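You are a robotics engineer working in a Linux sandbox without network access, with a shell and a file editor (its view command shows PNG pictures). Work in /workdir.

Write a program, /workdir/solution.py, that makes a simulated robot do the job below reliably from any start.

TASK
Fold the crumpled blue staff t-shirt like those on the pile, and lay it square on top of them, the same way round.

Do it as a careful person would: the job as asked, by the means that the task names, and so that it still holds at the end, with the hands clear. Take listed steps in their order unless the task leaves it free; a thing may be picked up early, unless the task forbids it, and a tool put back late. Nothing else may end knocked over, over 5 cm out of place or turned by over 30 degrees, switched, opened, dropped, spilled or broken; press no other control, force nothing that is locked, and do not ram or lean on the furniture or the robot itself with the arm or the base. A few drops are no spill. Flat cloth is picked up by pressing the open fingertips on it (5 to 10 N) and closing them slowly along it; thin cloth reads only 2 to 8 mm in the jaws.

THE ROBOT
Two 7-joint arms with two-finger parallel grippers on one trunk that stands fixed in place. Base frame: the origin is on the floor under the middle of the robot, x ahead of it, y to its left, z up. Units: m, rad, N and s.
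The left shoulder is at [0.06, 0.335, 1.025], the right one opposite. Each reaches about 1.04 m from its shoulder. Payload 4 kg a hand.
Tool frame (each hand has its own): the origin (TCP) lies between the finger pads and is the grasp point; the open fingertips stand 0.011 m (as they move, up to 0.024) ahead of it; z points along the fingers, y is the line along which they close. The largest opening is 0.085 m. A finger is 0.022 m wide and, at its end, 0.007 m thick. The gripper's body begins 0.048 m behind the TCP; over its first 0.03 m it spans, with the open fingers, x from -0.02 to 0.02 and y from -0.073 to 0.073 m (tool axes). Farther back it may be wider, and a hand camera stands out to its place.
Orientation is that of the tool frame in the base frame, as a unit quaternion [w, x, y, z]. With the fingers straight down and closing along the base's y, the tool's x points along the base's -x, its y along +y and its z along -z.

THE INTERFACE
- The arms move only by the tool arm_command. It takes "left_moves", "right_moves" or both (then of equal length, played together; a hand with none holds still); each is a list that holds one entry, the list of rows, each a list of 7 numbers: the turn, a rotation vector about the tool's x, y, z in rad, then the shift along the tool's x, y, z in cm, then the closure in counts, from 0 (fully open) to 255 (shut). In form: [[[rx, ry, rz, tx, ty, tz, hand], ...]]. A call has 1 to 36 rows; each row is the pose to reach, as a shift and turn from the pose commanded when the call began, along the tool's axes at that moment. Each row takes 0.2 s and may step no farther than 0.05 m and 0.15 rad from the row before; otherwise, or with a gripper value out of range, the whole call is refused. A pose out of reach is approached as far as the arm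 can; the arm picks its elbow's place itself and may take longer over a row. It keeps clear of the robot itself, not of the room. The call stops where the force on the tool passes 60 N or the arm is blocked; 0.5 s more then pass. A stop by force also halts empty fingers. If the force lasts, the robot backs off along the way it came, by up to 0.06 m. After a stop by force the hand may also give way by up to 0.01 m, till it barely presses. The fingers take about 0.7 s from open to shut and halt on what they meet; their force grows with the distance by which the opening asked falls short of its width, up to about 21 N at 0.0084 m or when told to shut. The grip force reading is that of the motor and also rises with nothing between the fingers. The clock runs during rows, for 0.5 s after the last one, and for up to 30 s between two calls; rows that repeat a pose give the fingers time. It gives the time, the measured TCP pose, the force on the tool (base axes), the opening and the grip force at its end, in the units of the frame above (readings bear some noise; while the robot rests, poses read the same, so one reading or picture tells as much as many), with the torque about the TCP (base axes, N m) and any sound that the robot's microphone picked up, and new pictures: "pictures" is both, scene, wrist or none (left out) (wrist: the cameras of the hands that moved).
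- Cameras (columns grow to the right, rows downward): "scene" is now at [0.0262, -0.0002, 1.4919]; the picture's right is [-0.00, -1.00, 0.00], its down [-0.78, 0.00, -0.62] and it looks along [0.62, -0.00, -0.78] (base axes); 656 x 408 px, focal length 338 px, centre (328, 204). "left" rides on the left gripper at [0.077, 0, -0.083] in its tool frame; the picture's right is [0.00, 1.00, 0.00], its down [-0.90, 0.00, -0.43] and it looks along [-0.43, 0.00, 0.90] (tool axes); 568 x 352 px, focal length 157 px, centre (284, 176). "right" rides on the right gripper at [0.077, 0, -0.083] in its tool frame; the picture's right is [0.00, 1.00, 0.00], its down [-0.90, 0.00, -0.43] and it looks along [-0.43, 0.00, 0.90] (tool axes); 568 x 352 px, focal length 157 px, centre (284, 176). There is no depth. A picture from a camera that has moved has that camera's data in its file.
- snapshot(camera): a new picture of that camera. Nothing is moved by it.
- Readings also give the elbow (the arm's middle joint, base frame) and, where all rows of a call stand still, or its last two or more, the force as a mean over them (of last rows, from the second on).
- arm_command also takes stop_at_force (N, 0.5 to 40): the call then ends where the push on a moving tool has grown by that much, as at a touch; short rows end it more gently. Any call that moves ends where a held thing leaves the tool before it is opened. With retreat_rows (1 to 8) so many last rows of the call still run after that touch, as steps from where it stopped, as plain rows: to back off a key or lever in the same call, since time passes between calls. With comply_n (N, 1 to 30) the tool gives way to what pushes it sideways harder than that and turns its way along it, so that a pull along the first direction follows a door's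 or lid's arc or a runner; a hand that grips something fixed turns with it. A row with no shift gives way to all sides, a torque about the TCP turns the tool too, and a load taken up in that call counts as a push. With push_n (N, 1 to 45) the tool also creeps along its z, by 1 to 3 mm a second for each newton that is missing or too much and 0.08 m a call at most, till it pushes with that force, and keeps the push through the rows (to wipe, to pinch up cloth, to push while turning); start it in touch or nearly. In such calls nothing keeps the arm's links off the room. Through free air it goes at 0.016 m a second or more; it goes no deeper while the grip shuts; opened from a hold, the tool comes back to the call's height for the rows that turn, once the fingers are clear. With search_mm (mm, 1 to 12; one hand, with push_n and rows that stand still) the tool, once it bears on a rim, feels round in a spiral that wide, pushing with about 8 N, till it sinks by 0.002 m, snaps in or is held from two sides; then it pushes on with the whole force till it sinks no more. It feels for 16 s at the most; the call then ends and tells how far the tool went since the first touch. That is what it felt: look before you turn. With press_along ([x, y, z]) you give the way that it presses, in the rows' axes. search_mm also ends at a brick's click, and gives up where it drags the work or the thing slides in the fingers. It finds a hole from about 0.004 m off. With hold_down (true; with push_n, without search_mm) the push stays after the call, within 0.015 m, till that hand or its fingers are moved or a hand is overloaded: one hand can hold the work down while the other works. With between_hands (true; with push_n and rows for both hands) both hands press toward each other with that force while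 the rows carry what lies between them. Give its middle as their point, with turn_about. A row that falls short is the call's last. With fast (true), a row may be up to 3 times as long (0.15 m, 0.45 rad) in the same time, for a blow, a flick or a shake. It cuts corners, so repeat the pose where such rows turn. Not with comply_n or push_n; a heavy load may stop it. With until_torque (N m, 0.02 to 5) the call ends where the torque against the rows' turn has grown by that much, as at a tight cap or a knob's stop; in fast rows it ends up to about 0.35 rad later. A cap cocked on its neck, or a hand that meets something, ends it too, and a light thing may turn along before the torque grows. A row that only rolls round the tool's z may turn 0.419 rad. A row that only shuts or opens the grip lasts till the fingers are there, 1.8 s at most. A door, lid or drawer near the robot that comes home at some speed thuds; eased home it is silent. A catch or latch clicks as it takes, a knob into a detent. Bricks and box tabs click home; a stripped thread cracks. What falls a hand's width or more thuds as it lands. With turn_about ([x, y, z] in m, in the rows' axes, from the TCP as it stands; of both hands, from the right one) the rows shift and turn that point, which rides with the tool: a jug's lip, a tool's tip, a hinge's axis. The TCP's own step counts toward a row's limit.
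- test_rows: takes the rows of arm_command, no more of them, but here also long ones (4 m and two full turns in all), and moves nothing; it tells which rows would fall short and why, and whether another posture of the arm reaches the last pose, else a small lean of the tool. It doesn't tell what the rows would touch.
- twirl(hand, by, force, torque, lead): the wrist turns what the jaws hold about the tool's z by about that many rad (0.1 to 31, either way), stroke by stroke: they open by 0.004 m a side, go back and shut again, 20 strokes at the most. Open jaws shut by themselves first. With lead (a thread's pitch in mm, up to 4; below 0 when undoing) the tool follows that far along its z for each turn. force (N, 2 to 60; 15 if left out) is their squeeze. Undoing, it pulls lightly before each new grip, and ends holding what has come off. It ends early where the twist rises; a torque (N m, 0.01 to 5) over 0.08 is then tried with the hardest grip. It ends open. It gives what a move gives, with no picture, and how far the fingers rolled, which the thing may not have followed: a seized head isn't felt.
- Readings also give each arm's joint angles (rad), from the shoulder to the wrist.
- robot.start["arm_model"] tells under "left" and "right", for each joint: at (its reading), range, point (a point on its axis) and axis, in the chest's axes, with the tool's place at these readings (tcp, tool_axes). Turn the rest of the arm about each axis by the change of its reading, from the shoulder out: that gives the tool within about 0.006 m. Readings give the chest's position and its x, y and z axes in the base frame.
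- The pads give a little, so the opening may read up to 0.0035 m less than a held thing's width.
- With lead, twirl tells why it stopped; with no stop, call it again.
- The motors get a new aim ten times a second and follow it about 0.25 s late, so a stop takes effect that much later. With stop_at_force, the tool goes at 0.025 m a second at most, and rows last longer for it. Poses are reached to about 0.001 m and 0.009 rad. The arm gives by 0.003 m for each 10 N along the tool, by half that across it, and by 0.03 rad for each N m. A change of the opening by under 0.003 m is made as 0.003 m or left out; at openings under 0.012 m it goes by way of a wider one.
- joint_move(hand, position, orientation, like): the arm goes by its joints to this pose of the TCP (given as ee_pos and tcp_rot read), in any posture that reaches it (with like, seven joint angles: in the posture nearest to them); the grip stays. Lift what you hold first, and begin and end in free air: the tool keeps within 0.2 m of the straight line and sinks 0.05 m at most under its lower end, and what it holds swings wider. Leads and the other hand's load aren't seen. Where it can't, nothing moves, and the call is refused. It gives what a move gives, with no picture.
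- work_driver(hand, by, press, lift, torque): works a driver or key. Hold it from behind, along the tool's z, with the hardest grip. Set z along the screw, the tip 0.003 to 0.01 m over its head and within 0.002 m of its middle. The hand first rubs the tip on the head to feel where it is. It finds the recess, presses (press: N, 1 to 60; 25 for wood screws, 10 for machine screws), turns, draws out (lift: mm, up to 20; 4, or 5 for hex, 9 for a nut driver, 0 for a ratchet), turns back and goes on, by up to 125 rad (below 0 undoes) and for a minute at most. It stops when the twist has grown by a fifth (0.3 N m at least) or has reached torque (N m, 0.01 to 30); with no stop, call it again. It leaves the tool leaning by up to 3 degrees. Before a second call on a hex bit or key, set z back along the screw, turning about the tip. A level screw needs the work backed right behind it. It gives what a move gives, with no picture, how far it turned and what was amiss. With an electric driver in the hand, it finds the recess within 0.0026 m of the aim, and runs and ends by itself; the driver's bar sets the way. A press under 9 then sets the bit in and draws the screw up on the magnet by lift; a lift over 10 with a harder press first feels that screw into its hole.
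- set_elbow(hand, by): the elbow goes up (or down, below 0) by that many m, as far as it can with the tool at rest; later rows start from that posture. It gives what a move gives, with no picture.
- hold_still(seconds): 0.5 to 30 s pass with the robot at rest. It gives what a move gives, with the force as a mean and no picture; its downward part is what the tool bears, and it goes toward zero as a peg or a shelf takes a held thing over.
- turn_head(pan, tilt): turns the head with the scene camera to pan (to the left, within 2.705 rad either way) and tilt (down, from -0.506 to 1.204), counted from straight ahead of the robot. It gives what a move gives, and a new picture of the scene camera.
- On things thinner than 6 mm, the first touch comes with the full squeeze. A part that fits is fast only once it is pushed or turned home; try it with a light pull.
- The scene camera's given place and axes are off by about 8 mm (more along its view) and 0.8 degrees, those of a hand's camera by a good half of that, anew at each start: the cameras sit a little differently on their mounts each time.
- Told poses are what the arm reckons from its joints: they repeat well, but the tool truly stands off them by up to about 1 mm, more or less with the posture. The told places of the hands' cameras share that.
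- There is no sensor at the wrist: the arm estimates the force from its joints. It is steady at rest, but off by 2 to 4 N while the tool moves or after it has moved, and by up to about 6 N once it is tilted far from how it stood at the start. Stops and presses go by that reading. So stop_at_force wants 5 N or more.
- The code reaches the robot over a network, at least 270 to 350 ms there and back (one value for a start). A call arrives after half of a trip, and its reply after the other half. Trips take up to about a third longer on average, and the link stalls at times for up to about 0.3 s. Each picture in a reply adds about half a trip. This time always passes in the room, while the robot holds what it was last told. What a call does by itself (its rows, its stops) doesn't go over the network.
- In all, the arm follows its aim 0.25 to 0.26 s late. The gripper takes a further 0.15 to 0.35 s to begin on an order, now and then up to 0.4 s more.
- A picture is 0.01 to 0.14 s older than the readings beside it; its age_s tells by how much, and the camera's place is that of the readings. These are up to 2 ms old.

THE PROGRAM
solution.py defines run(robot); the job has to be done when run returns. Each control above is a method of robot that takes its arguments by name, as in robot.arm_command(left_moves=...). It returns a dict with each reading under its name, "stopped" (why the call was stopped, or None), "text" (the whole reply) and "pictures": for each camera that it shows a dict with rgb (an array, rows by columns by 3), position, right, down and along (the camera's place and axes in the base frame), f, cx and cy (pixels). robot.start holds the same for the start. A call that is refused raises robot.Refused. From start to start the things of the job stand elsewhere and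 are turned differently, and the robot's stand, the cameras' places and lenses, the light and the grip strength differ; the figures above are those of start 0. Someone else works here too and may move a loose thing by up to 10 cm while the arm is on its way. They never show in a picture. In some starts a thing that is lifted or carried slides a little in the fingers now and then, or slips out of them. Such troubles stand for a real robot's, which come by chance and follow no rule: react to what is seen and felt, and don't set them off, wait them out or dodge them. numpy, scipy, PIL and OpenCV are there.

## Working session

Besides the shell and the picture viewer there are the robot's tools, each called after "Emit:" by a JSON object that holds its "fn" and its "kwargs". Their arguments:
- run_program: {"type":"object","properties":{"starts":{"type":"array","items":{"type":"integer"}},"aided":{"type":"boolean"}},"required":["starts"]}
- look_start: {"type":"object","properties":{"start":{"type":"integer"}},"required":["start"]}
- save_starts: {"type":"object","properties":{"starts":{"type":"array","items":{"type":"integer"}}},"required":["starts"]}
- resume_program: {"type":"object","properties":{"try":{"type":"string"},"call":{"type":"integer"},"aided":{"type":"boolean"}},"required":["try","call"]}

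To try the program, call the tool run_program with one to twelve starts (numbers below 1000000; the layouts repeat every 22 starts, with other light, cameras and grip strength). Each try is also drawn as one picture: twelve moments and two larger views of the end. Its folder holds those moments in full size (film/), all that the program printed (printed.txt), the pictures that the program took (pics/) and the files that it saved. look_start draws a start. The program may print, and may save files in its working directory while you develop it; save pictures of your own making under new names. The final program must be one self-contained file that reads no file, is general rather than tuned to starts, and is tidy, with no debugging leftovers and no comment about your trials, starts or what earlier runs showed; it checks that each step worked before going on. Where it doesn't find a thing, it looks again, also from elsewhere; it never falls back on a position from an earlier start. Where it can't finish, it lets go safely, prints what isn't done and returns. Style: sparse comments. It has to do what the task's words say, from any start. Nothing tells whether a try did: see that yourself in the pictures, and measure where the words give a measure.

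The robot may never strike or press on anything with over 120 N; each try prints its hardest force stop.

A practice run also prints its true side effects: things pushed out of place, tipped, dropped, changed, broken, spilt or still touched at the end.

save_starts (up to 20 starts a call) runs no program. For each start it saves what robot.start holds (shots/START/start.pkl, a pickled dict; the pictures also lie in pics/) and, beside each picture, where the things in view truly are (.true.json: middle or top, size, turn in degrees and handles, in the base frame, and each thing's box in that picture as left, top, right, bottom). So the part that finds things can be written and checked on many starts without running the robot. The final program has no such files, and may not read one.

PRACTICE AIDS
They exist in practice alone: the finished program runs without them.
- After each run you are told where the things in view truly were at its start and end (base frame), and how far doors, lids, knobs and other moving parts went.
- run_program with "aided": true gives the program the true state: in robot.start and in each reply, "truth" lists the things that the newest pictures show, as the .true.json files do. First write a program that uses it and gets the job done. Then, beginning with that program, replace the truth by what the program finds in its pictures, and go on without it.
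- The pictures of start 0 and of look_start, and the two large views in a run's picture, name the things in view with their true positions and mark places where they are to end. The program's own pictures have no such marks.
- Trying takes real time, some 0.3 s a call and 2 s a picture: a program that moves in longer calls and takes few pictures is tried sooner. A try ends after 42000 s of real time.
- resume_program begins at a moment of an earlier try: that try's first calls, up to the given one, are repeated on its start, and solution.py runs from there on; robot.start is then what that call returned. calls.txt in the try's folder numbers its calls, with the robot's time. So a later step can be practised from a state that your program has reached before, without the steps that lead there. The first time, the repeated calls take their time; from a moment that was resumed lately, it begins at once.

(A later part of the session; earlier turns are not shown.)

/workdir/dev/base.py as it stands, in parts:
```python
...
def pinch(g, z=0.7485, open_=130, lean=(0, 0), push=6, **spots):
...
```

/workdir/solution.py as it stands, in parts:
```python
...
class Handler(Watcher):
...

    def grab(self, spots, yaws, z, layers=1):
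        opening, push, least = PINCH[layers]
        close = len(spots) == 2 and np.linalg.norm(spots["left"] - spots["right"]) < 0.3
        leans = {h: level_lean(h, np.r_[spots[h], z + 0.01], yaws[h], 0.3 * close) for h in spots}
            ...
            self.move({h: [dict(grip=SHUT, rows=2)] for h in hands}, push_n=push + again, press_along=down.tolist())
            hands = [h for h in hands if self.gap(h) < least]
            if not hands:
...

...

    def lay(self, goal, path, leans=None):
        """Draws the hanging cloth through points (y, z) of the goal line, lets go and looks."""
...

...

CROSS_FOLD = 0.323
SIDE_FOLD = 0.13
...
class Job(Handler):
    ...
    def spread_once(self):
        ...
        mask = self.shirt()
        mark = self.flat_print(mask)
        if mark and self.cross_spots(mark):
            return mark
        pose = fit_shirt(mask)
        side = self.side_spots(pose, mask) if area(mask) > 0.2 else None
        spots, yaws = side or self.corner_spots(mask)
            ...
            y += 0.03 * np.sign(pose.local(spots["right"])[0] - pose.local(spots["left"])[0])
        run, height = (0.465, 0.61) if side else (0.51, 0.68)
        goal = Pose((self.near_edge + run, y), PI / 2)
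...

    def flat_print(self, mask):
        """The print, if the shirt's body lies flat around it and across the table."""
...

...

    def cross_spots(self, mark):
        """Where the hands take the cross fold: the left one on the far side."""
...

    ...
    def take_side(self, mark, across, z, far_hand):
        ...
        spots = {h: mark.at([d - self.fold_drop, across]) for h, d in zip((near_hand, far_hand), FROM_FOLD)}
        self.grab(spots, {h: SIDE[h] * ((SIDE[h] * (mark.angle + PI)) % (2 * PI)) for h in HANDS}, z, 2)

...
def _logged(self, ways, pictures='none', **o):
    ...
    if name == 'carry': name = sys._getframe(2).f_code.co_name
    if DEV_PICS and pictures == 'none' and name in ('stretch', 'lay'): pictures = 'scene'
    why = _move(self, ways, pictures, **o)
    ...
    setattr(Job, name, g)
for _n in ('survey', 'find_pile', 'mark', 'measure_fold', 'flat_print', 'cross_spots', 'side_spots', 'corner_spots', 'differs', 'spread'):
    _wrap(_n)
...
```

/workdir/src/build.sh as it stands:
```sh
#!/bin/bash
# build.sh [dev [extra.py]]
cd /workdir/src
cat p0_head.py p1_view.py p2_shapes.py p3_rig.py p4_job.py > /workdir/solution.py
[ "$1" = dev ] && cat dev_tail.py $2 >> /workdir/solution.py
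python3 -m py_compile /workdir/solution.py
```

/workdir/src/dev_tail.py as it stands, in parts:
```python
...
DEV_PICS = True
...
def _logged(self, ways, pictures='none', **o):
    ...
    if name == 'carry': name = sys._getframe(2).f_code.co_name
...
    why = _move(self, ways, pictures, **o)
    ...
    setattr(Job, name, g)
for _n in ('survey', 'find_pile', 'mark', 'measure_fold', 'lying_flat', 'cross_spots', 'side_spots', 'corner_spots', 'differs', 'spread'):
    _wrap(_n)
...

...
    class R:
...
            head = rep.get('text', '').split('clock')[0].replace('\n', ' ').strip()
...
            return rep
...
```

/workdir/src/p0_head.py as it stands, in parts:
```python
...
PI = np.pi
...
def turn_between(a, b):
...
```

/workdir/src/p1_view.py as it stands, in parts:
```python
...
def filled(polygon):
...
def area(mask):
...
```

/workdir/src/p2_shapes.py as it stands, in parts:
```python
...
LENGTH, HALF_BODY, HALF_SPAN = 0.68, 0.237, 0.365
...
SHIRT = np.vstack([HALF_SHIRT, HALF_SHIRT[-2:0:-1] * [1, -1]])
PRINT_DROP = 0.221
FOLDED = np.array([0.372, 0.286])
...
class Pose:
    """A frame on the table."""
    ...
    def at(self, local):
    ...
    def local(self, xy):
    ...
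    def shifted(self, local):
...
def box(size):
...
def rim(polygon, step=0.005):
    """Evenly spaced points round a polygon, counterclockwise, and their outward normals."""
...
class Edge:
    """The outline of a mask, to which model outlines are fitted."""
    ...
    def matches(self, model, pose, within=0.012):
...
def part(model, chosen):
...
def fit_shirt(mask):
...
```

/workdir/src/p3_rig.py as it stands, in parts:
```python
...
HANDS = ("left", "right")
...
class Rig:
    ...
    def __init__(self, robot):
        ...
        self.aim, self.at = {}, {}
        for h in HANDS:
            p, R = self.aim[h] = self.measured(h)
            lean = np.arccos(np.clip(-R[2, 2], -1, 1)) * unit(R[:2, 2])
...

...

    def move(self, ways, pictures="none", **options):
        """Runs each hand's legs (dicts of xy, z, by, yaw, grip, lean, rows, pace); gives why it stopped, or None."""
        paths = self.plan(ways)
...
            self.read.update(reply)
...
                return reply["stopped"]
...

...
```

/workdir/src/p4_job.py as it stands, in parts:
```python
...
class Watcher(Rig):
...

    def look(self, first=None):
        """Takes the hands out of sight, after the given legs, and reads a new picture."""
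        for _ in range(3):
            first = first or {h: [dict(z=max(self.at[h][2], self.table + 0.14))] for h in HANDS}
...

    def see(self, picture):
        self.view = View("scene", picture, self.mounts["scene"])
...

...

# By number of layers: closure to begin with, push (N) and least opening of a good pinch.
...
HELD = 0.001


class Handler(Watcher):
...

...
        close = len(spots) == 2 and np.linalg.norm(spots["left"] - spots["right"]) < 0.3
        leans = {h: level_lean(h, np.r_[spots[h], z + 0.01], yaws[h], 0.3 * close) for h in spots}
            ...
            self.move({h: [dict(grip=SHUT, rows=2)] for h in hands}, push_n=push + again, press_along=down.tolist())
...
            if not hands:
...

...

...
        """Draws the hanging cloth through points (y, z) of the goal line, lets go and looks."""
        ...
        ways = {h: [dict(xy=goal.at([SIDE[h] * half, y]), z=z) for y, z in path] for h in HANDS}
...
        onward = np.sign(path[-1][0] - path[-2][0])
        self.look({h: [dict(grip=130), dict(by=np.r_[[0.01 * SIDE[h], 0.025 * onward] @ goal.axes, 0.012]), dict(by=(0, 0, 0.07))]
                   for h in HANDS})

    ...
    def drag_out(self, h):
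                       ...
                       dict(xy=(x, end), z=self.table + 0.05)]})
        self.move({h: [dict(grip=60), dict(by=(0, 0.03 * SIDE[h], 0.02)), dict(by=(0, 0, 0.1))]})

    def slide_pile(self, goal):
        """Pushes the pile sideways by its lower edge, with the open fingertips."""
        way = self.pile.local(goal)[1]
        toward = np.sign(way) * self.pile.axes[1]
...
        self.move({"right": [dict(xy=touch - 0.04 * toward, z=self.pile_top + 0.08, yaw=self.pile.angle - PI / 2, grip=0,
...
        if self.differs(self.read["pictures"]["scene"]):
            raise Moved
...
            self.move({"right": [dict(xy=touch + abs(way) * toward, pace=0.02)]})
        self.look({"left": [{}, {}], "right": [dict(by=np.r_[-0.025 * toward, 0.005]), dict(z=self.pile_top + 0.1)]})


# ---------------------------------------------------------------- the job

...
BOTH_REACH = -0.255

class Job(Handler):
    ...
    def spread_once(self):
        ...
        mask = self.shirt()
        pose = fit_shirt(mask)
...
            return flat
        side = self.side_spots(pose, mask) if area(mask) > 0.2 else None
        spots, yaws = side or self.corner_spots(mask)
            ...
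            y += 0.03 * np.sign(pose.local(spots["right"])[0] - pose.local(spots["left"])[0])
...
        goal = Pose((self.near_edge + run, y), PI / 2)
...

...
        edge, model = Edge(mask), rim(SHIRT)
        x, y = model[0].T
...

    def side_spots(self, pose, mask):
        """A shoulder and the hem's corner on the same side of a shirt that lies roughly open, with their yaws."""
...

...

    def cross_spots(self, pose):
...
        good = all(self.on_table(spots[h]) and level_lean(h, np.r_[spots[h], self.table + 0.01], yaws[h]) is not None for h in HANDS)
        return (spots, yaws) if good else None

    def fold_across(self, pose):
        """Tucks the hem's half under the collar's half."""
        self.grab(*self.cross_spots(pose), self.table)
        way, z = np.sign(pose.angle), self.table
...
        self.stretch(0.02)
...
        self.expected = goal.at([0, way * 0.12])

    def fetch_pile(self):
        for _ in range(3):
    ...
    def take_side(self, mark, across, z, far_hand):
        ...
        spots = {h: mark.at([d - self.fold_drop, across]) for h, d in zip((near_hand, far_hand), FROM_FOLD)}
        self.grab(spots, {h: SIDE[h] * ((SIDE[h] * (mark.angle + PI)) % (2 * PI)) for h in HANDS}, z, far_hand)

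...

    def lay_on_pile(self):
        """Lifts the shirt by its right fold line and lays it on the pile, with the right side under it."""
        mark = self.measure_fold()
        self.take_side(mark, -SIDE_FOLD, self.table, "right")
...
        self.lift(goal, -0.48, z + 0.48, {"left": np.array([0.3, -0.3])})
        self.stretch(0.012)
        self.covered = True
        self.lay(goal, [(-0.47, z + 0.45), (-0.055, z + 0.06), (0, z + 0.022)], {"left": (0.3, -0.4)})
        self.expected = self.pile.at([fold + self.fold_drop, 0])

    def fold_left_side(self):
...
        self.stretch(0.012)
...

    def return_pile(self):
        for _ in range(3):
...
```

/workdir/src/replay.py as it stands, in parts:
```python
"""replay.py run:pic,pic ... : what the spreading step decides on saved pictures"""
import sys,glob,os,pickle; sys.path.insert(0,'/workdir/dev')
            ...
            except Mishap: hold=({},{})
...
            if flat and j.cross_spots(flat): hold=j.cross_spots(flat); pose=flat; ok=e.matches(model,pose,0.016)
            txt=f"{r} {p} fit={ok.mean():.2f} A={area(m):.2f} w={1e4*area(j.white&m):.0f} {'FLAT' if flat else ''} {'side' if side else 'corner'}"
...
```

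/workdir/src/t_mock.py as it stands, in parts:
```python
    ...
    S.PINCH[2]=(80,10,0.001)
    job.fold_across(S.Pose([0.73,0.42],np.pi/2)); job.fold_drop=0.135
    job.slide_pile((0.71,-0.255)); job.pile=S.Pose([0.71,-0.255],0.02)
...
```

```bash
cd /workdir/src
python3 - <<'E'
s=open('p3_rig.py').read()
old=s[s.index("    def move(self, ways"):]
new='''    def move(self, ways, pictures="none", **options):
        """Runs each hand's legs (dicts of xy, z, by, yaw, grip, lean, rows, pace); gives why it stopped, or None."""
        paths = self.plan(ways)
        for _ in range(8):
            left = len(next(iter(paths.values())))
            size = -(-left // -(-left // 30))
            parts = {h: path[:size] for h, path in paths.items()}
            rows = {key: [moves[0][:36]] for key, moves in self.rows(parts).items()}
            reply = self.robot.arm_command(**rows, pictures=pictures if size == left else "none", **options)
            self.read.update(reply)
            misses = np.max([np.linalg.norm(parts[h][:, :3] - self.measured(h)[0], axis=1) for h in parts], axis=0)
            pushed = "push_n" in options
            done = size if pushed or (misses[-1] < 0.025 and not reply["stopped"]) else size - np.argmin(misses[::-1])
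            for h in parts:
                self.follow(h, parts[h][done - 1], reply["stopped"], pushed)
            if reply["stopped"] or done == left:
                return reply["stopped"]
            paths = {h: path[done:] for h, path in paths.items()}
        return "the arms fall short"

    def follow(self, h, state, stopped, pushed):
        """Keeps the pose that the next rows count from in step with the arm."""
        p, R = self.measured(h)
        off = np.linalg.norm(p - state[:3])
        state = self.at[h] = np.r_[p if stopped or pushed or off > 0.025 else state[:3], state[3:]]
        meant = self.turn_of(h, state)
        astray = stopped or np.linalg.norm(turn_between(meant, R)) > (0.025 if pushed else 0.012)
        self.aim[h] = p if off > 0.002 else state[:3].copy(), R if astray else meant
'''
s=s.replace(old,new)
open('p3_rig.py','w').write(s)

s=open('p4_job.py').read()
old=s[s.index("    def look(self, first=None):"):s.index("    def see(self, picture):")]
new='''    def look(self, first=None):
        """Takes the hands out of sight, after the given legs, and reads a new picture."""
        for _ in range(3):
            first = first or {h: [dict(z=max(self.at[h][2], self.table + 0.14))] for h in HANDS}
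            if not self.move({h: first[h] + [dict(xy=PARK[h], z=1.05, lean=(0, 0))] for h in HANDS}, "scene"):
                return self.see(self.read["pictures"]["scene"])
            first = None
        raise Mishap("the arms are held up")

'''
s=s.replace(old,new)

s=s.replace('''# By number of layers: closure to begin with, push (N) and least opening of a good pinch.
PINCH = {1: (105, 8, 0.0027), 2: (80, 10, 0.0052)}
HELD = 0.001
''','''# By number of layers: closure to begin with, push (N) and least opening of a good pinch.
PINCH = {1: (105, 8, 0.0022), 2: (80, 10, 0.0052)}
HELD = 0.001
''')
s=s.replace('''    def grab(self, spots, yaws, z, layers=1):
        opening, push, least = PINCH[layers]
''','''    def grab(self, spots, yaws, z, doubled=None):
        """Pinches the cloth at height z; the hand named as doubled has to get two layers."""
        opening, push, _ = PINCH[2 if doubled else 1]
''')
s=s.replace("hands = [h for h in hands if self.gap(h) < least]","hands = [h for h in hands if self.gap(h) < PINCH[1 + (h == doubled)][2]]")
s=s.replace("for h in HANDS}, z, 2)","for h in HANDS}, z, far_hand)")
old=s[s.index("        for h in HANDS:\n            ways[h][-1][\"pace\"]"):s.index("        onward = np.sign")]
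new='''        self.carry({h: way[:-2] + [dict(way[-2], lean=dict(leans).get(h, self.at[h][5:]))] for h, way in ways.items()})
        self.carry({h: [dict(way[-1], pace=0.03)] for h, way in ways.items()})
'''
s=s.replace(old,new)
s=s.replace("def lay(self, goal, path, leans=None):","def lay(self, goal, path, leans=()):")
s=s.replace("dict(by=(0, 0, 0.1))]\n                   for h in HANDS})","dict(by=(0, 0, 0.07))]\n                   for h in HANDS})")
old=s[s.index("    def slide_pile(self, goal):"):s.index("# ---------------------------------------------------------------- the job")]
new='''    def slide_pile(self, goal):
        """Pushes the pile sideways by its lower edge, with the open fingertips."""
        way = self.pile.local(goal)[1]
        toward = np.sign(way) * self.pile.axes[1]
        touch, lean = self.pile.origin - toward * (FOLDED[1] / 2 + 0.011), 0.3 if way < 0 else 0.05
        self.move({"right": [dict(xy=touch - 0.04 * toward, z=self.pile_top + 0.08, yaw=self.pile.angle - PI / 2, grip=0,
                                  lean=lean * toward)]}, "scene")
        if self.differs(self.read["pictures"]["scene"]):
            raise Moved
        self.move({"right": [dict(z=self.table + 0.025, pace=0.025)]})
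        if not self.move({"right": [dict(z=self.table + 0.01 * lean - 0.001, pace=0.01)]}):
            self.move({"right": [dict(xy=touch + abs(way) * toward, pace=0.02)]})
        self.look({"left": [{}, {}], "right": [dict(by=np.r_[-0.025 * toward, 0.005]), dict(z=self.pile_top + 0.1)]})


'''
s=s.replace(old,new)
s=s.replace('''SIDE_FOLD = 0.13
FROM_FOLD = (0.025, 0.285)
OVERRUN = 0.03
''','''CROSS_REACH = (0.198, 0.168)
SIDE_FOLD = 0.133
FROM_FOLD = (0.027, 0.267)
GATHER = 0.024
OVERSHOOT = 0.025
''')
s=s.replace("CROSS_FOLD = 0.323","CROSS_FOLD = 0.327")
s=s.replace('''        mark = self.flat_print(mask)
        if mark and self.cross_spots(mark):
            return mark
        pose = fit_shirt(mask)
''','''        pose = fit_shirt(mask)
        flat = self.lying_flat(pose, mask)
        if flat and self.cross_spots(flat):
            return flat
''')
old=s[s.index("    def flat_print(self, mask):"):s.index("    def side_spots(self, pose, mask):")]
new='''    def lying_flat(self, pose, mask):
        """The pose as the collar has it, if the shirt's body lies flat, print up and across the table."""
        edge, model = Edge(mask), rim(SHIRT)
        x, y = model[0].T
        collar, hem = part(model, (x > -0.1) & (abs(y) < 0.17)), part(model, (x < 0.005 - LENGTH) & (abs(y) < 0.18))
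        pose = Pose(edge.snap(collar, pose).origin, pose.angle)
        body = filled(pose.at(box((LENGTH - 0.13, 0.37)) - [0.03 + LENGTH / 2, 0]))
        printed = area(self.white & filled(pose.at(box((0.12, 0.22)) - [PRINT_DROP, 0]))) > 0.003
        fits = edge.matches(collar, pose, 0.016).mean() > 0.75 and edge.matches(hem, pose, 0.028).mean() > 0.85
        return pose if printed and fits and mask[body].mean() > 0.985 and abs(np.cos(pose.angle)) < 0.35 else None

'''
s=s.replace(old,new)
old=s[s.index("    def cross_spots(self, mark):"):s.index("    def fetch_pile(self):")]
new='''    def cross_spots(self, pose):
        """Where the hands take the cross fold: the left one on the far side, short of the edge that was held."""
        line = Pose(pose.at([CROSS_FOLD - LENGTH, 0]), pose.angle - np.sign(pose.angle) * PI / 2)
        spots = {"left": line.at([CROSS_REACH[1], 0]), "right": line.at([-CROSS_REACH[0], 0])}
        yaws = {h: line.angle + SIDE[h] * PI for h in HANDS}
        good = all(self.on_table(spots[h]) and level_lean(h, np.r_[spots[h], self.table + 0.01], yaws[h]) is not None for h in HANDS)
        return (spots, yaws) if good else None

    def fold_across(self, pose):
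        """Tucks the hem's half under the collar's half."""
        self.grab(*self.cross_spots(pose), self.table)
        way, z = np.sign(pose.angle), self.table
        goal = Pose((self.near_edge + 0.025 + self.line()[1], -0.03 if way > 0 else 0.38), 0)
        self.lift(goal, way * 0.45, z + 0.385)
        self.stretch(0.02)
        self.lay(goal, [(way * y, z + h) for y, h in ((0.45, 0.37), (0.33, 0.295), (0.05, 0.048), (0, 0.021))])
        self.expected = goal.at([0, way * 0.12])

'''
s=s.replace(old,new)
s=s.replace("run, height = (0.465, 0.61) if side else (0.51, 0.68)","run, height = (0.455, 0.61) if side else (0.52, 0.68)")
old=s[s.index("    def lay_on_pile(self):"):s.index("    def return_pile(self):")]
new='''    def lay_on_pile(self):
        """Lifts the shirt by its right fold line and lays it on the pile, with the right side under it."""
        mark = self.measure_fold()
        self.take_side(mark, -SIDE_FOLD, self.table, "right")
        fold, z = 0.005 - (PRINT_DROP + self.fold_drop) / 2, self.pile_top
        goal = Pose(self.pile.at([fold + np.mean(FROM_FOLD), GATHER - SIDE_FOLD - OVERSHOOT]), self.pile.angle + PI)
        self.lift(goal, -0.48, z + 0.48, {"left": np.array([0.3, -0.3])})
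        self.stretch(0.012)
        self.covered = True
        self.lay(goal, [(-0.47, z + 0.45), (-0.055, z + 0.06), (0, z + 0.022)], {"left": (0.3, -0.4)})
        self.expected = self.pile.at([fold + self.fold_drop, 0])

    def fold_left_side(self):
        """Tucks the left side under, and draws the shirt to the pile's middle in doing so."""
        mark, z = self.mark(self.pile_top + 0.008, self.expected), self.pile_top
        across = min(SIDE_FOLD, FOLDED[1] / 2 - 0.035 - self.pile.local(mark.origin)[1])
        self.take_side(mark, across, z, "right")
        goal = Pose(self.pile.at([self.pile.local(self.line()[0].origin)[0], across - GATHER]), self.pile.angle + PI)
        self.lift(goal, 0.205, z + 0.23, {"left": np.array([0.3, -0.4])})
        self.stretch(0.012)
        self.lay(goal, [(0.205, z + 0.21), (0.06, z + 0.055), (0, z + 0.022)], {"left": (0.3, 0)})

'''
s=s.replace(old,new)
open('p4_job.py','w').write(s)

s=open('dev_tail.py').read()
s=s.replace("'flat_print', 'cross_spots'","'lying_flat', 'cross_spots'")
s=s.replace("if DEV_PICS and pictures == 'none' and name in ('stretch', 'lay'): pictures = 'scene'","if DEV_PICS and pictures == 'none' and name in ('stretch',): pictures = 'scene'")
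s+='''
_init = Rig.__init__
def _init2(self, robot):
    _init(self, robot)
    class R:
        def __getattr__(r, k): return getattr(robot, k)
        def arm_command(r, **k):
            rep = robot.arm_command(**k)
            head = rep.get('text', '').split('clock')[0].replace('\\n', ' ').strip()
            if head and not rep['stopped'] and ('short' in head or 'reach' in head or 'clear' in head or 'last' in head): print('      SAID', head[:420], flush=True)
            return rep
    self.robot = R()
Rig.__init__ = _init2
def closeups(job):
    c = job.pile.origin
    job.move({'right': [dict(xy=c + [-0.06, 0], z=1.0, yaw=-PI, lean=(0.42, 0), grip=0)]}, 'wrist')
    job.move({'right': [dict(xy=c + [-0.27, 0], z=0.86, yaw=0, lean=(0.35, 0))]}, 'wrist')
    job.move({'right': [dict(z=0.95)], 'left': [dict(xy=c + [0, 0.42], z=0.86, yaw=1.5 * PI, lean=(0, -0.5), grip=0)]}, 'wrist')
_fold = Job.fold
def _fold2(self):
    _fold(self); closeups(self)
Job.fold = _fold2
'''
open('dev_tail.py','w').write(s)
s=open('replay.py').read()
s=s.replace("flat=j.flat_print(m)","flat=j.lying_flat(pose,m)").replace("pose=flat.shifted([PRINT_DROP,0])","pose=flat")
open('replay.py','w').write(s)
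s=open('t_mock.py').read()
s=s.replace("S.Pose([0.73,0.27],np.pi/2)","S.Pose([0.73,0.42],np.pi/2)")
open('t_mock.py','w').write(s)
E
python3 replay.py 020_start0:17,29,37,45,53,61 020_start3:17,25 019_start6:57,29 019_start1:26 2>&1 | tail -20; ./build.sh dev;  python3 t_mock.py 0 all 2>&1 | cut -c1-170 | tail -32
```

```text
020_start0 17 fit=0.61 A=0.30 w=0  side [0.698 0.329] 105 {'left': array([0.529, 0.196]), 'right': array([ 0.647, -0.281])}
020_start0 29 fit=0.49 A=0.28 w=76  side [0.798 0.399] 89 {'left': array([0.596, 0.314]), 'right': array([ 0.584, -0.21 ])}
020_start0 37 fit=0.65 A=0.30 w=0  side [0.787 0.395] 91 {'left': array([0.591, 0.302]), 'right': array([ 0.593, -0.26 ])}
020_start0 45 fit=0.61 A=0.30 w=80 FLAT side [0.785 0.422] 91 {'left': array([0.96 , 0.073]), 'right': array([0.594, 0.065])}
020_start0 53 fit=0.64 A=0.30 w=0  side [0.805 0.415] 88 {'left': array([0.598, 0.332]), 'right': array([ 0.578, -0.227])}
020_start0 61 fit=0.62 A=0.30 w=79 FLAT side [0.795 0.417] 90 {'left': array([0.96 , 0.063]), 'right': array([0.594, 0.066])}
020_start3 17 fit=0.54 A=0.30 w=0  side [0.825 0.389] 91 {'left': array([0.635, 0.291]), 'right': array([ 0.64 , -0.271])}
020_start3 25 fit=0.66 A=0.31 w=82 FLAT side [0.772 0.412] 91 {'left': array([0.945, 0.061]), 'right': array([0.579, 0.056])}
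019_start6 57 fit=0.31 A=0.30 w=81 FLAT side [0.701 0.516] 100 {'left': array([0.926, 0.197]), 'right': array([0.566, 0.135])}
019_start6 29 fit=0.57 A=0.27 w=4  side [0.955 0.529] 78 {'left': array([0.718, 0.478]), 'right': array([ 0.622, -0.069])}
019_start1 26 fit=0.56 A=0.26 w=4  side [0.975 0.431] 76 {'left': array([0.758, 0.392]), 'right': array([ 0.621, -0.156])}
[stretch] t=211.7 real=5  | l [ 0.794 -0.14   1.266] e=0/0 F=[0. 0. 0.] g=4.0 | r [ 0.531 -0.14   1.266] e=0/0 F=[0. 0. 0.] g=4.0
[lay] t=215.4 real=5  | l [0.792 0.275 0.806] e=0/0 F=[0. 0. 0.] g=4.0 | r [0.532 0.275 0.806] e=0/0 F=[0. 0. 0.] g=4.0
[lay] t=216.9 real=5  | l [0.792 0.33  0.766] e=0/0 F=[0. 0. 0.] g=4.0 | r [0.532 0.33  0.766] e=0/0 F=[0. 0. 0.] g=4.0
[look] t=223.4 real=5  | l [0.48 0.62 1.05] e=0/0 F=[0. 0. 0.] g=41.7 | r [ 0.42 -0.68  1.05] e=0/0 F=[0. 0. 0.] g=41.7
      corners=[[0.678,-0.258,0.749],[0.667,0.298,0.783],[0.495,0.183,0.751],[0.607,-0.284,0.754]] top_z=0.801 own_corners=[[0.542,-0.045,0.742],[0.545,-0.078,0.742],[0.50
[grab] t=228.1 real=5  | l [0.525 0.085 0.846] e=0/0 F=[0. 0. 0.] g=58.3 | r [0.765 0.09  0.846] e=0/0 F=[0. 0. 0.] g=58.3
  == differs False 
[grab] t=229.6 real=5  | l [0.525 0.085 0.758] e=0/0 F=[0. 0. 0.] g=58.3 | r [0.765 0.09  0.759] e=0/0 F=[0. 0. 0.] g=58.3
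[grab] t=230.9 real=5  | l [0.525 0.085 0.758] e=0/0 F=[0. 0. 0.] g=4.0 | r [0.765 0.09  0.759] e=0/0 F=[0. 0. 0.] g=4.0
[lift] t=234.4 real=5  | l [0.557 0.088 1.265] e=0/0 F=[0. 0. 0.] g=4.0 | r [0.797 0.093 1.265] e=0/0 F=[0. 0. 0.] g=4.0
[stretch] t=235.9 real=5  | l [0.545 0.088 1.265] e=0/0 F=[0. 0. 0.] g=4.0 | r [0.809 0.093 1.265] e=0/0 F=[0. 0. 0.] g=4.0
[lay] t=239.6 real=5  | l [ 0.556 -0.337  0.845] e=0/0 F=[0. 0. 0.] g=4.0 | r [ 0.816 -0.332  0.845] e=0/0 F=[0. 0. 0.] g=4.0
[lay] t=241.1 real=5  | l [ 0.557 -0.392  0.807] e=0/0 F=[0. 0. 0.] g=4.0 | r [ 0.817 -0.387  0.807] e=0/0 F=[0. 0. 0.] g=4.0
[look] t=247.4 real=6  | l [0.48 0.62 1.05] e=0/0 F=[0. 0. 0.] g=41.7 | r [ 0.42 -0.68  1.05] e=0/0 F=[0. 0. 0.] g=41.7
      corners=[[0.678,-0.258,0.749],[0.667,0.298,0.783],[0.495,0.183,0.751],[0.607,-0.284,0.754]] top_z=0.801 own_corners=[[0.542,-0.045,0.742],[0.545,-0.078,0.742],[0.50
[grab] t=251.9 real=6  | l [ 0.555 -0.15   0.885] e=0/0 F=[0. 0. 0.] g=58.3 | r [ 0.795 -0.145  0.885] e=0/0 F=[0. 0. 0.] g=58.3
  == differs False 
[grab] t=253.4 real=6  | l [ 0.555 -0.15   0.797] e=0/0 F=[0. 0. 0.] g=58.3 | r [ 0.795 -0.145  0.797] e=0/0 F=[0. 0. 0.] g=58.3
[grab] t=254.7 real=6  | l [ 0.555 -0.15   0.797] e=0/0 F=[0. 0. 0.] g=4.0 | r [ 0.795 -0.145  0.797] e=0/0 F=[0. 0. 0.] g=4.0
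[lift] t=257.6 real=6  | l [ 0.559 -0.38   1.015] e=0/0 F=[0. 0. 0.] g=4.0 | r [ 0.799 -0.375  1.015] e=0/0 F=[0. 0. 0.] g=4.0
[stretch] t=259.1 real=6  | l [ 0.547 -0.38   1.015] e=0/0 F=[0. 0. 0.] g=4.0 | r [ 0.811 -0.375  1.015] e=0/0 F=[0. 0. 0.] g=4.0
[lay] t=261.2 real=6  | l [ 0.547 -0.235  0.84 ] e=0/0 F=[0. 0. 0.] g=4.0 | r [ 0.807 -0.23   0.84 ] e=0/0 F=[0. 0. 0.] g=4.0
[lay] t=262.7 real=6  | l [ 0.545 -0.175  0.807] e=0/0 F=[0. 0. 0.] g=4.0 | r [ 0.805 -0.17   0.807] e=0/0 F=[0. 0. 0.] g=4.0
[look] t=268.0 real=6  | l [0.48 0.62 1.05] e=0/0 F=[0. 0. 0.] g=41.7 | r [ 0.42 -0.68  1.05] e=0/0 F=[0. 0. 0.] g=41.7
      corners=[[0.678,-0.258,0.749],[0.667,0.298,0.783],[0.495,0.183,0.751],[0.607,-0.284,0.754]] top_z=0.801 own_corners=[[0.542,-0.045,0.742],[0.545,-0.078,0.742],[0.50
[slide_pile] t=272.1 real=6  | r [ 0.706 -0.061  0.865] e=0/0 F=[0. 0. 0.] g=85.0
  == differs False 
[slide_pile] t=273.8 real=6  | r [ 0.706 -0.061  0.771] e=0/0 F=[0. 0. 0.] g=85.0
[slide_pile] t=275.3 real=6  | r [ 0.706 -0.061  0.748] e=0/0 F=[0. 0. 0.] g=85.0
[slide_pile] t=279.2 real=6  | r [ 0.712 -0.346  0.748] e=0/0 F=[0. 0. 0.] g=85.0
[look] t=283.1 real=6  | l [0.48 0.62 1.05] e=0/0 F=[0. 0. 0.] g=41.7 | r [ 0.42 -0.68  1.05] e=0/0 F=[0. 0. 0.] g=85.0
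      corners=[[0.678,-0.258,0.749],[0.667,0.298,0.783],[0.495,0.183,0.751],[0.607,-0.284,0.754]] top_z=0.801 own_corners=[[0.542,-0.045,0.742],[0.545,-0.078,0.742],[0.50
```

View /workdir/pics/t.png

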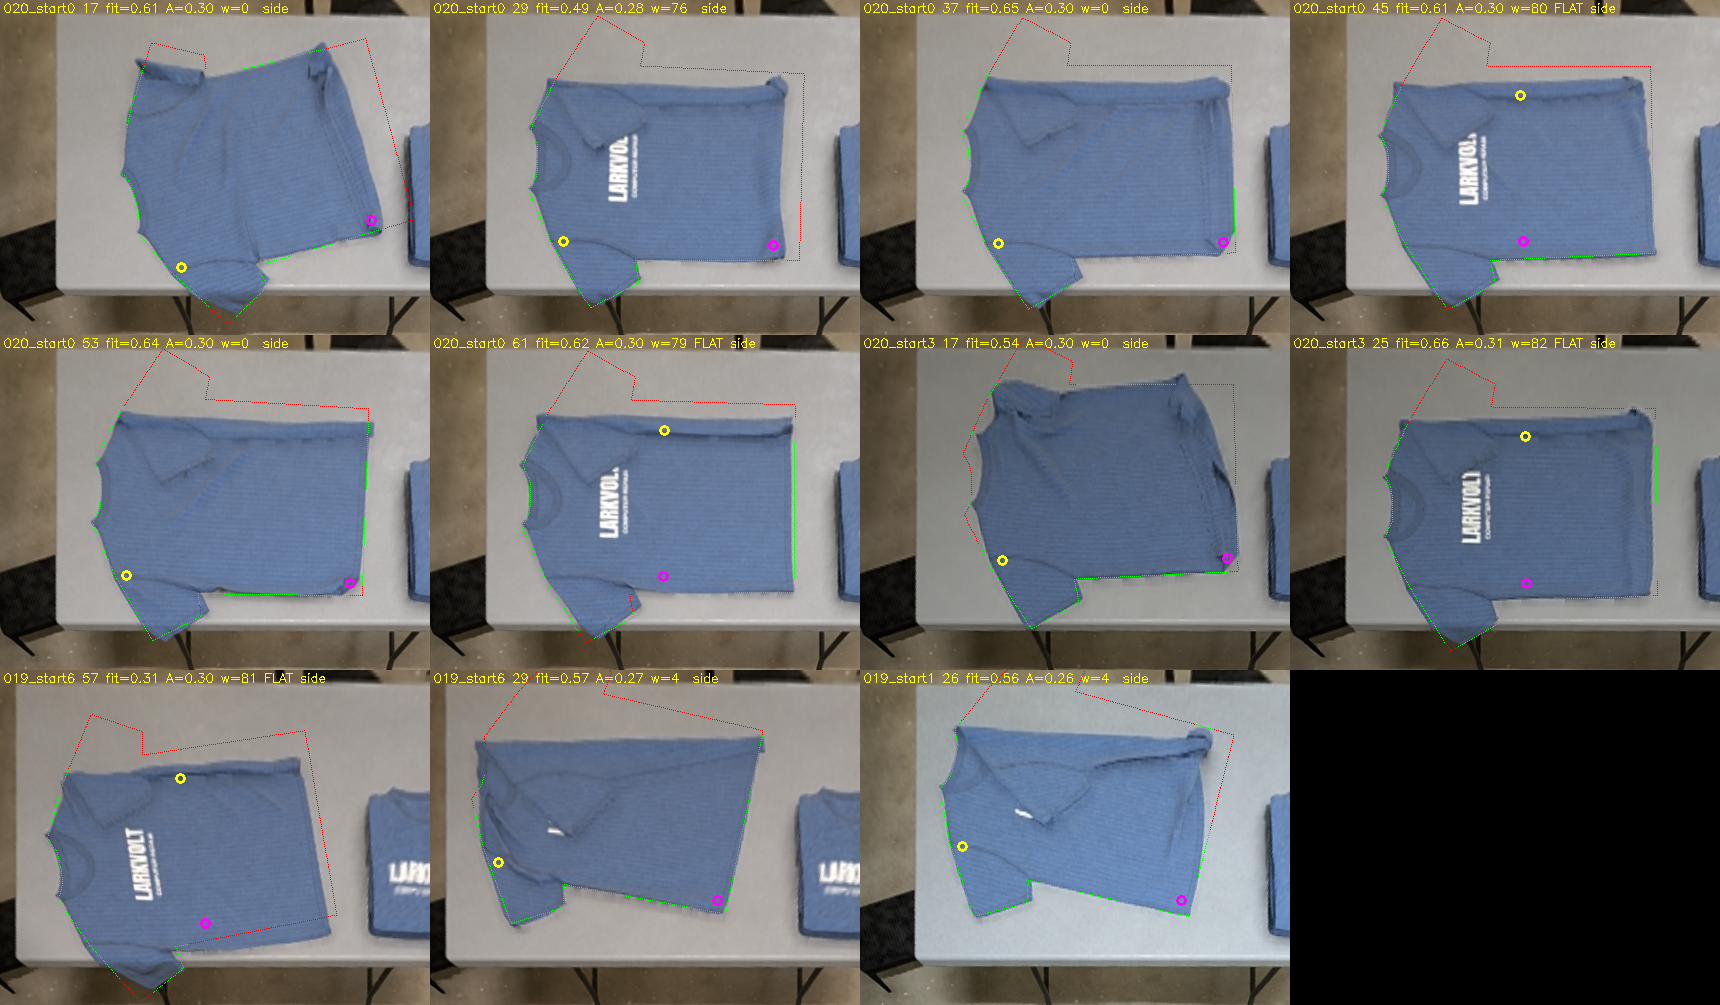

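```bash
cd /workdir; python3 dev/lg.py 019_start1 | cut -c1-200 | sed -n '10,45p'; python3 - <<'E'
from PIL import Image
fs=['runs/020_start0/pics/016_scene.png','runs/020_start3/pics/016_scene.png','runs/019_start1/pics/017_scene.png','runs/017_start3/pics/011_scene.png','runs/020_start0/pics/009_scene.png','runs/020_start0/pics/002_left.png']
import glob
fs[0]=[f for f in sorted(glob.glob('runs/020_start0/pics/*scene.png'))][5]
print(fs)
ims=[Image.open(f).resize((656,408)) for f in fs]
W,H=ims[0].size
o=Image.new('RGB',(W*3,H*2))
for i,m in enumerate(ims): o.paste(m,((i%3)*W,(i//3)*H))
o.save('pics/t.png')
E
```

```text
   top_z=0.801 own_corners=[[0.58,-0.079,0.742],[0.587,-0.112,0.742],[0.525,0.12,0.742],[0.595,0.251,0.747]] lies_open=0.27 neck=[0.732,0.2,0.745]
   pile [0.71, -0.504, 0.769] -89.0
 == find_pile None (([ 0.707, -0.503]), 1.600)
 == corner_spots ({'left': ([0.597, 0.231]), 'right': ([ 0.603, -0.094])}, {'left': 1.588, 'right': -1.554})
[grab] t=29.6 | l [0.597 0.231 0.841] e=1 F=[-0. -2. -0.] g=41.5 | r [ 0.604 -0.094 0.842] e=1 F=[-0. 0. -0.] g=41.3
[grab] t=31.4 | l [0.598 0.23 0.754] e=1 F=[-1. -1. 4.] g=42.0 | r [ 0.604 -0.094 0.755] e=2 F=[1. 0. 3.] g=41.3
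[grab] t=38.3 | l [0.598 0.231 0.754] e=0 F=[-1. -1. 6.] g=4.3 | r [ 0.605 -0.094 0.756] e=0 F=[ 2. -0. 6.] g=4.8
[lift] t=42.6 | l [0.569 0.239 1.269] e=2 F=[-1. -2. 1.] g=4.1 | r [ 0.569 -0.086 1.267] e=5 F=[ 0. 0. -0.] g=4.3
[stretch] t=46.6 stop 16 (right hand): F was asked; the | l [0.569 0.306 1.269] e=0 F=[ 0. -3. -2.] g=3.6 | r [ 0.568 -0.153 1.267] e=0 F=[2. 3. 1.] g=4.3
[lay] t=51.9 | l [0.981 0.305 0.769] e=2 F=[-1. -3. 0.] g=3.6 | r [ 0.987 -0.151 0.774] e=10 F=[0. 2. 2.] g=4.1
[look] t=58.4 | l [0.481 0.621 1.051] e=2 F=[ 0. -0. 0.] g=41.5 | r [ 0.421 -0.68  1.049] e=2 F=[ 1. -0. -0.] g=42.0
   top_z=0.8 own_corners=[[0.968,-0.111,0.748],[0.581,-0.189,0.756],[0.661,0.099,0.741],[1.013,0.256,0.762]] lies_open=0.62 neck=[0.675,0.273,0.742]
   pile [0.71, -0.504, 0.769] -89.0
 == find_pile None (([ 0.707, -0.503]), 1.600)
 == side_spots None
 == corner_spots ({'left': ([0.621, 0.238]), 'right': ([ 0.604, -0.238])}, {'left': 1.535, 'right': -1.606})
[grab] t=62.2 | l [0.622 0.241 0.84 ] e=3 F=[-0. -1. 1.] g=41.5 | r [ 0.61 -0.239 0.842] e=6 F=[1. 1. 0.] g=42.0
[grab] t=63.8 | l [0.623 0.242 0.753] e=4 F=[-1. -0. 1.] g=41.5 | r [ 0.611 -0.238 0.755] e=7 F=[ 0. -0. 1.] g=42.0
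[grab] t=70.9 | l [0.624 0.241 0.75 ] e=0 F=[-1. -0. 6.] g=4.1 | r [ 0.613 -0.239 0.752] e=0 F=[ 2. -1. 6.] g=4.1
[lift] t=74.5 | l [0.567 0.314 1.269] e=5 F=[-1. -2. -1.] g=4.1 | r [ 0.561 -0.164 1.267] e=10 F=[ 1. -0. 0.] g=3.6
[stretch] t=78.7 stop 17 (right hand): F was asked; the | l [0.566 0.387 1.268] e=0 F=[-1. -1. -1.] g=4.1 | r [ 0.561 -0.238 1.266] e=0 F=[ 1. 1. -0.] g=3.6
[lay] t=84.2 | l [0.989 0.391 0.775] e=13 F=[-2. -2. -0.] g=4.1 | r [ 0.981 -0.237 0.769] e=5 F=[0. 3. 1.] g=3.6
[look] t=91.2 | l [0.484 0.623 1.052] e=6 F=[-1. -1. -1.] g=42.0 | r [ 0.419 -0.681 1.053] e=4 F=[1. 0. 0.] g=41.5
   top_z=0.784 own_corners=[[0.585,-0.177,0.742],[0.988,-0.164,0.78],[0.815,0.205,0.753],[0.599,0.371,0.746]] lies_open=0.73 neck=[0.978,0.414,0.742]
 == find_pile None (([ 0.707, -0.503]), 1.600)
 == side_spots ({'left': ([0.733, 0.388]), 'right': ([ 0.612, -0.159])}, {'left': 1.352, 'right': -1.790})
[grab] t=95.9 | l [0.741 0.393 0.846] e=10 F=[ 0. -1. -0.] g=42.0 | r [ 0.613 -0.162 0.842] e=3 F=[ 1. -1. 1.] g=41.5
[grab] t=97.5 | l [0.743 0.394 0.758] e=12 F=[ 0. -1. 1.] g=42.0 | r [ 0.612 -0.163 0.754] e=4 F=[0. 0. 1.] g=41.5
[grab] t=108.4 | l [0.743 0.394 0.75 ] e=0 F=[-1. -1. 6.] g=0.5 | r [ 0.613 -0.162 0.751] e=0 F=[ 0. -1. 5.] g=2.4
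[grab] t=110.1 | l [0.742 0.394 0.779] e=3 F=[-1. 0. -0.] g=49.9
[grab] t=111.9 | l [0.743 0.394 0.752] e=1 F=[-0. 0. -1.] g=49.9
[grab] t=119.6 | l [0.745 0.394 0.75 ] e=0 F=[-1. -0. 8.] g=4.3
[lift] t=123.1 | l [0.571 0.331 1.264] e=8 F=[ 0. -2. -0.] g=2.9 | r [ 0.569 -0.236 1.268] e=5 F=[ 2. 1. -0.] g=0.5
Traceback (most recent call last):
['runs/020_start0/pics/016_scene.png', 'runs/020_start3/pics/016_scene.png', 'runs/019_start1/pics/017_scene.png', 'runs/017_start3/pics/011_scene.png', 'runs/020_start0/pics/009_scene.png', 'runs/020_start0/pics/002_left.png']
```

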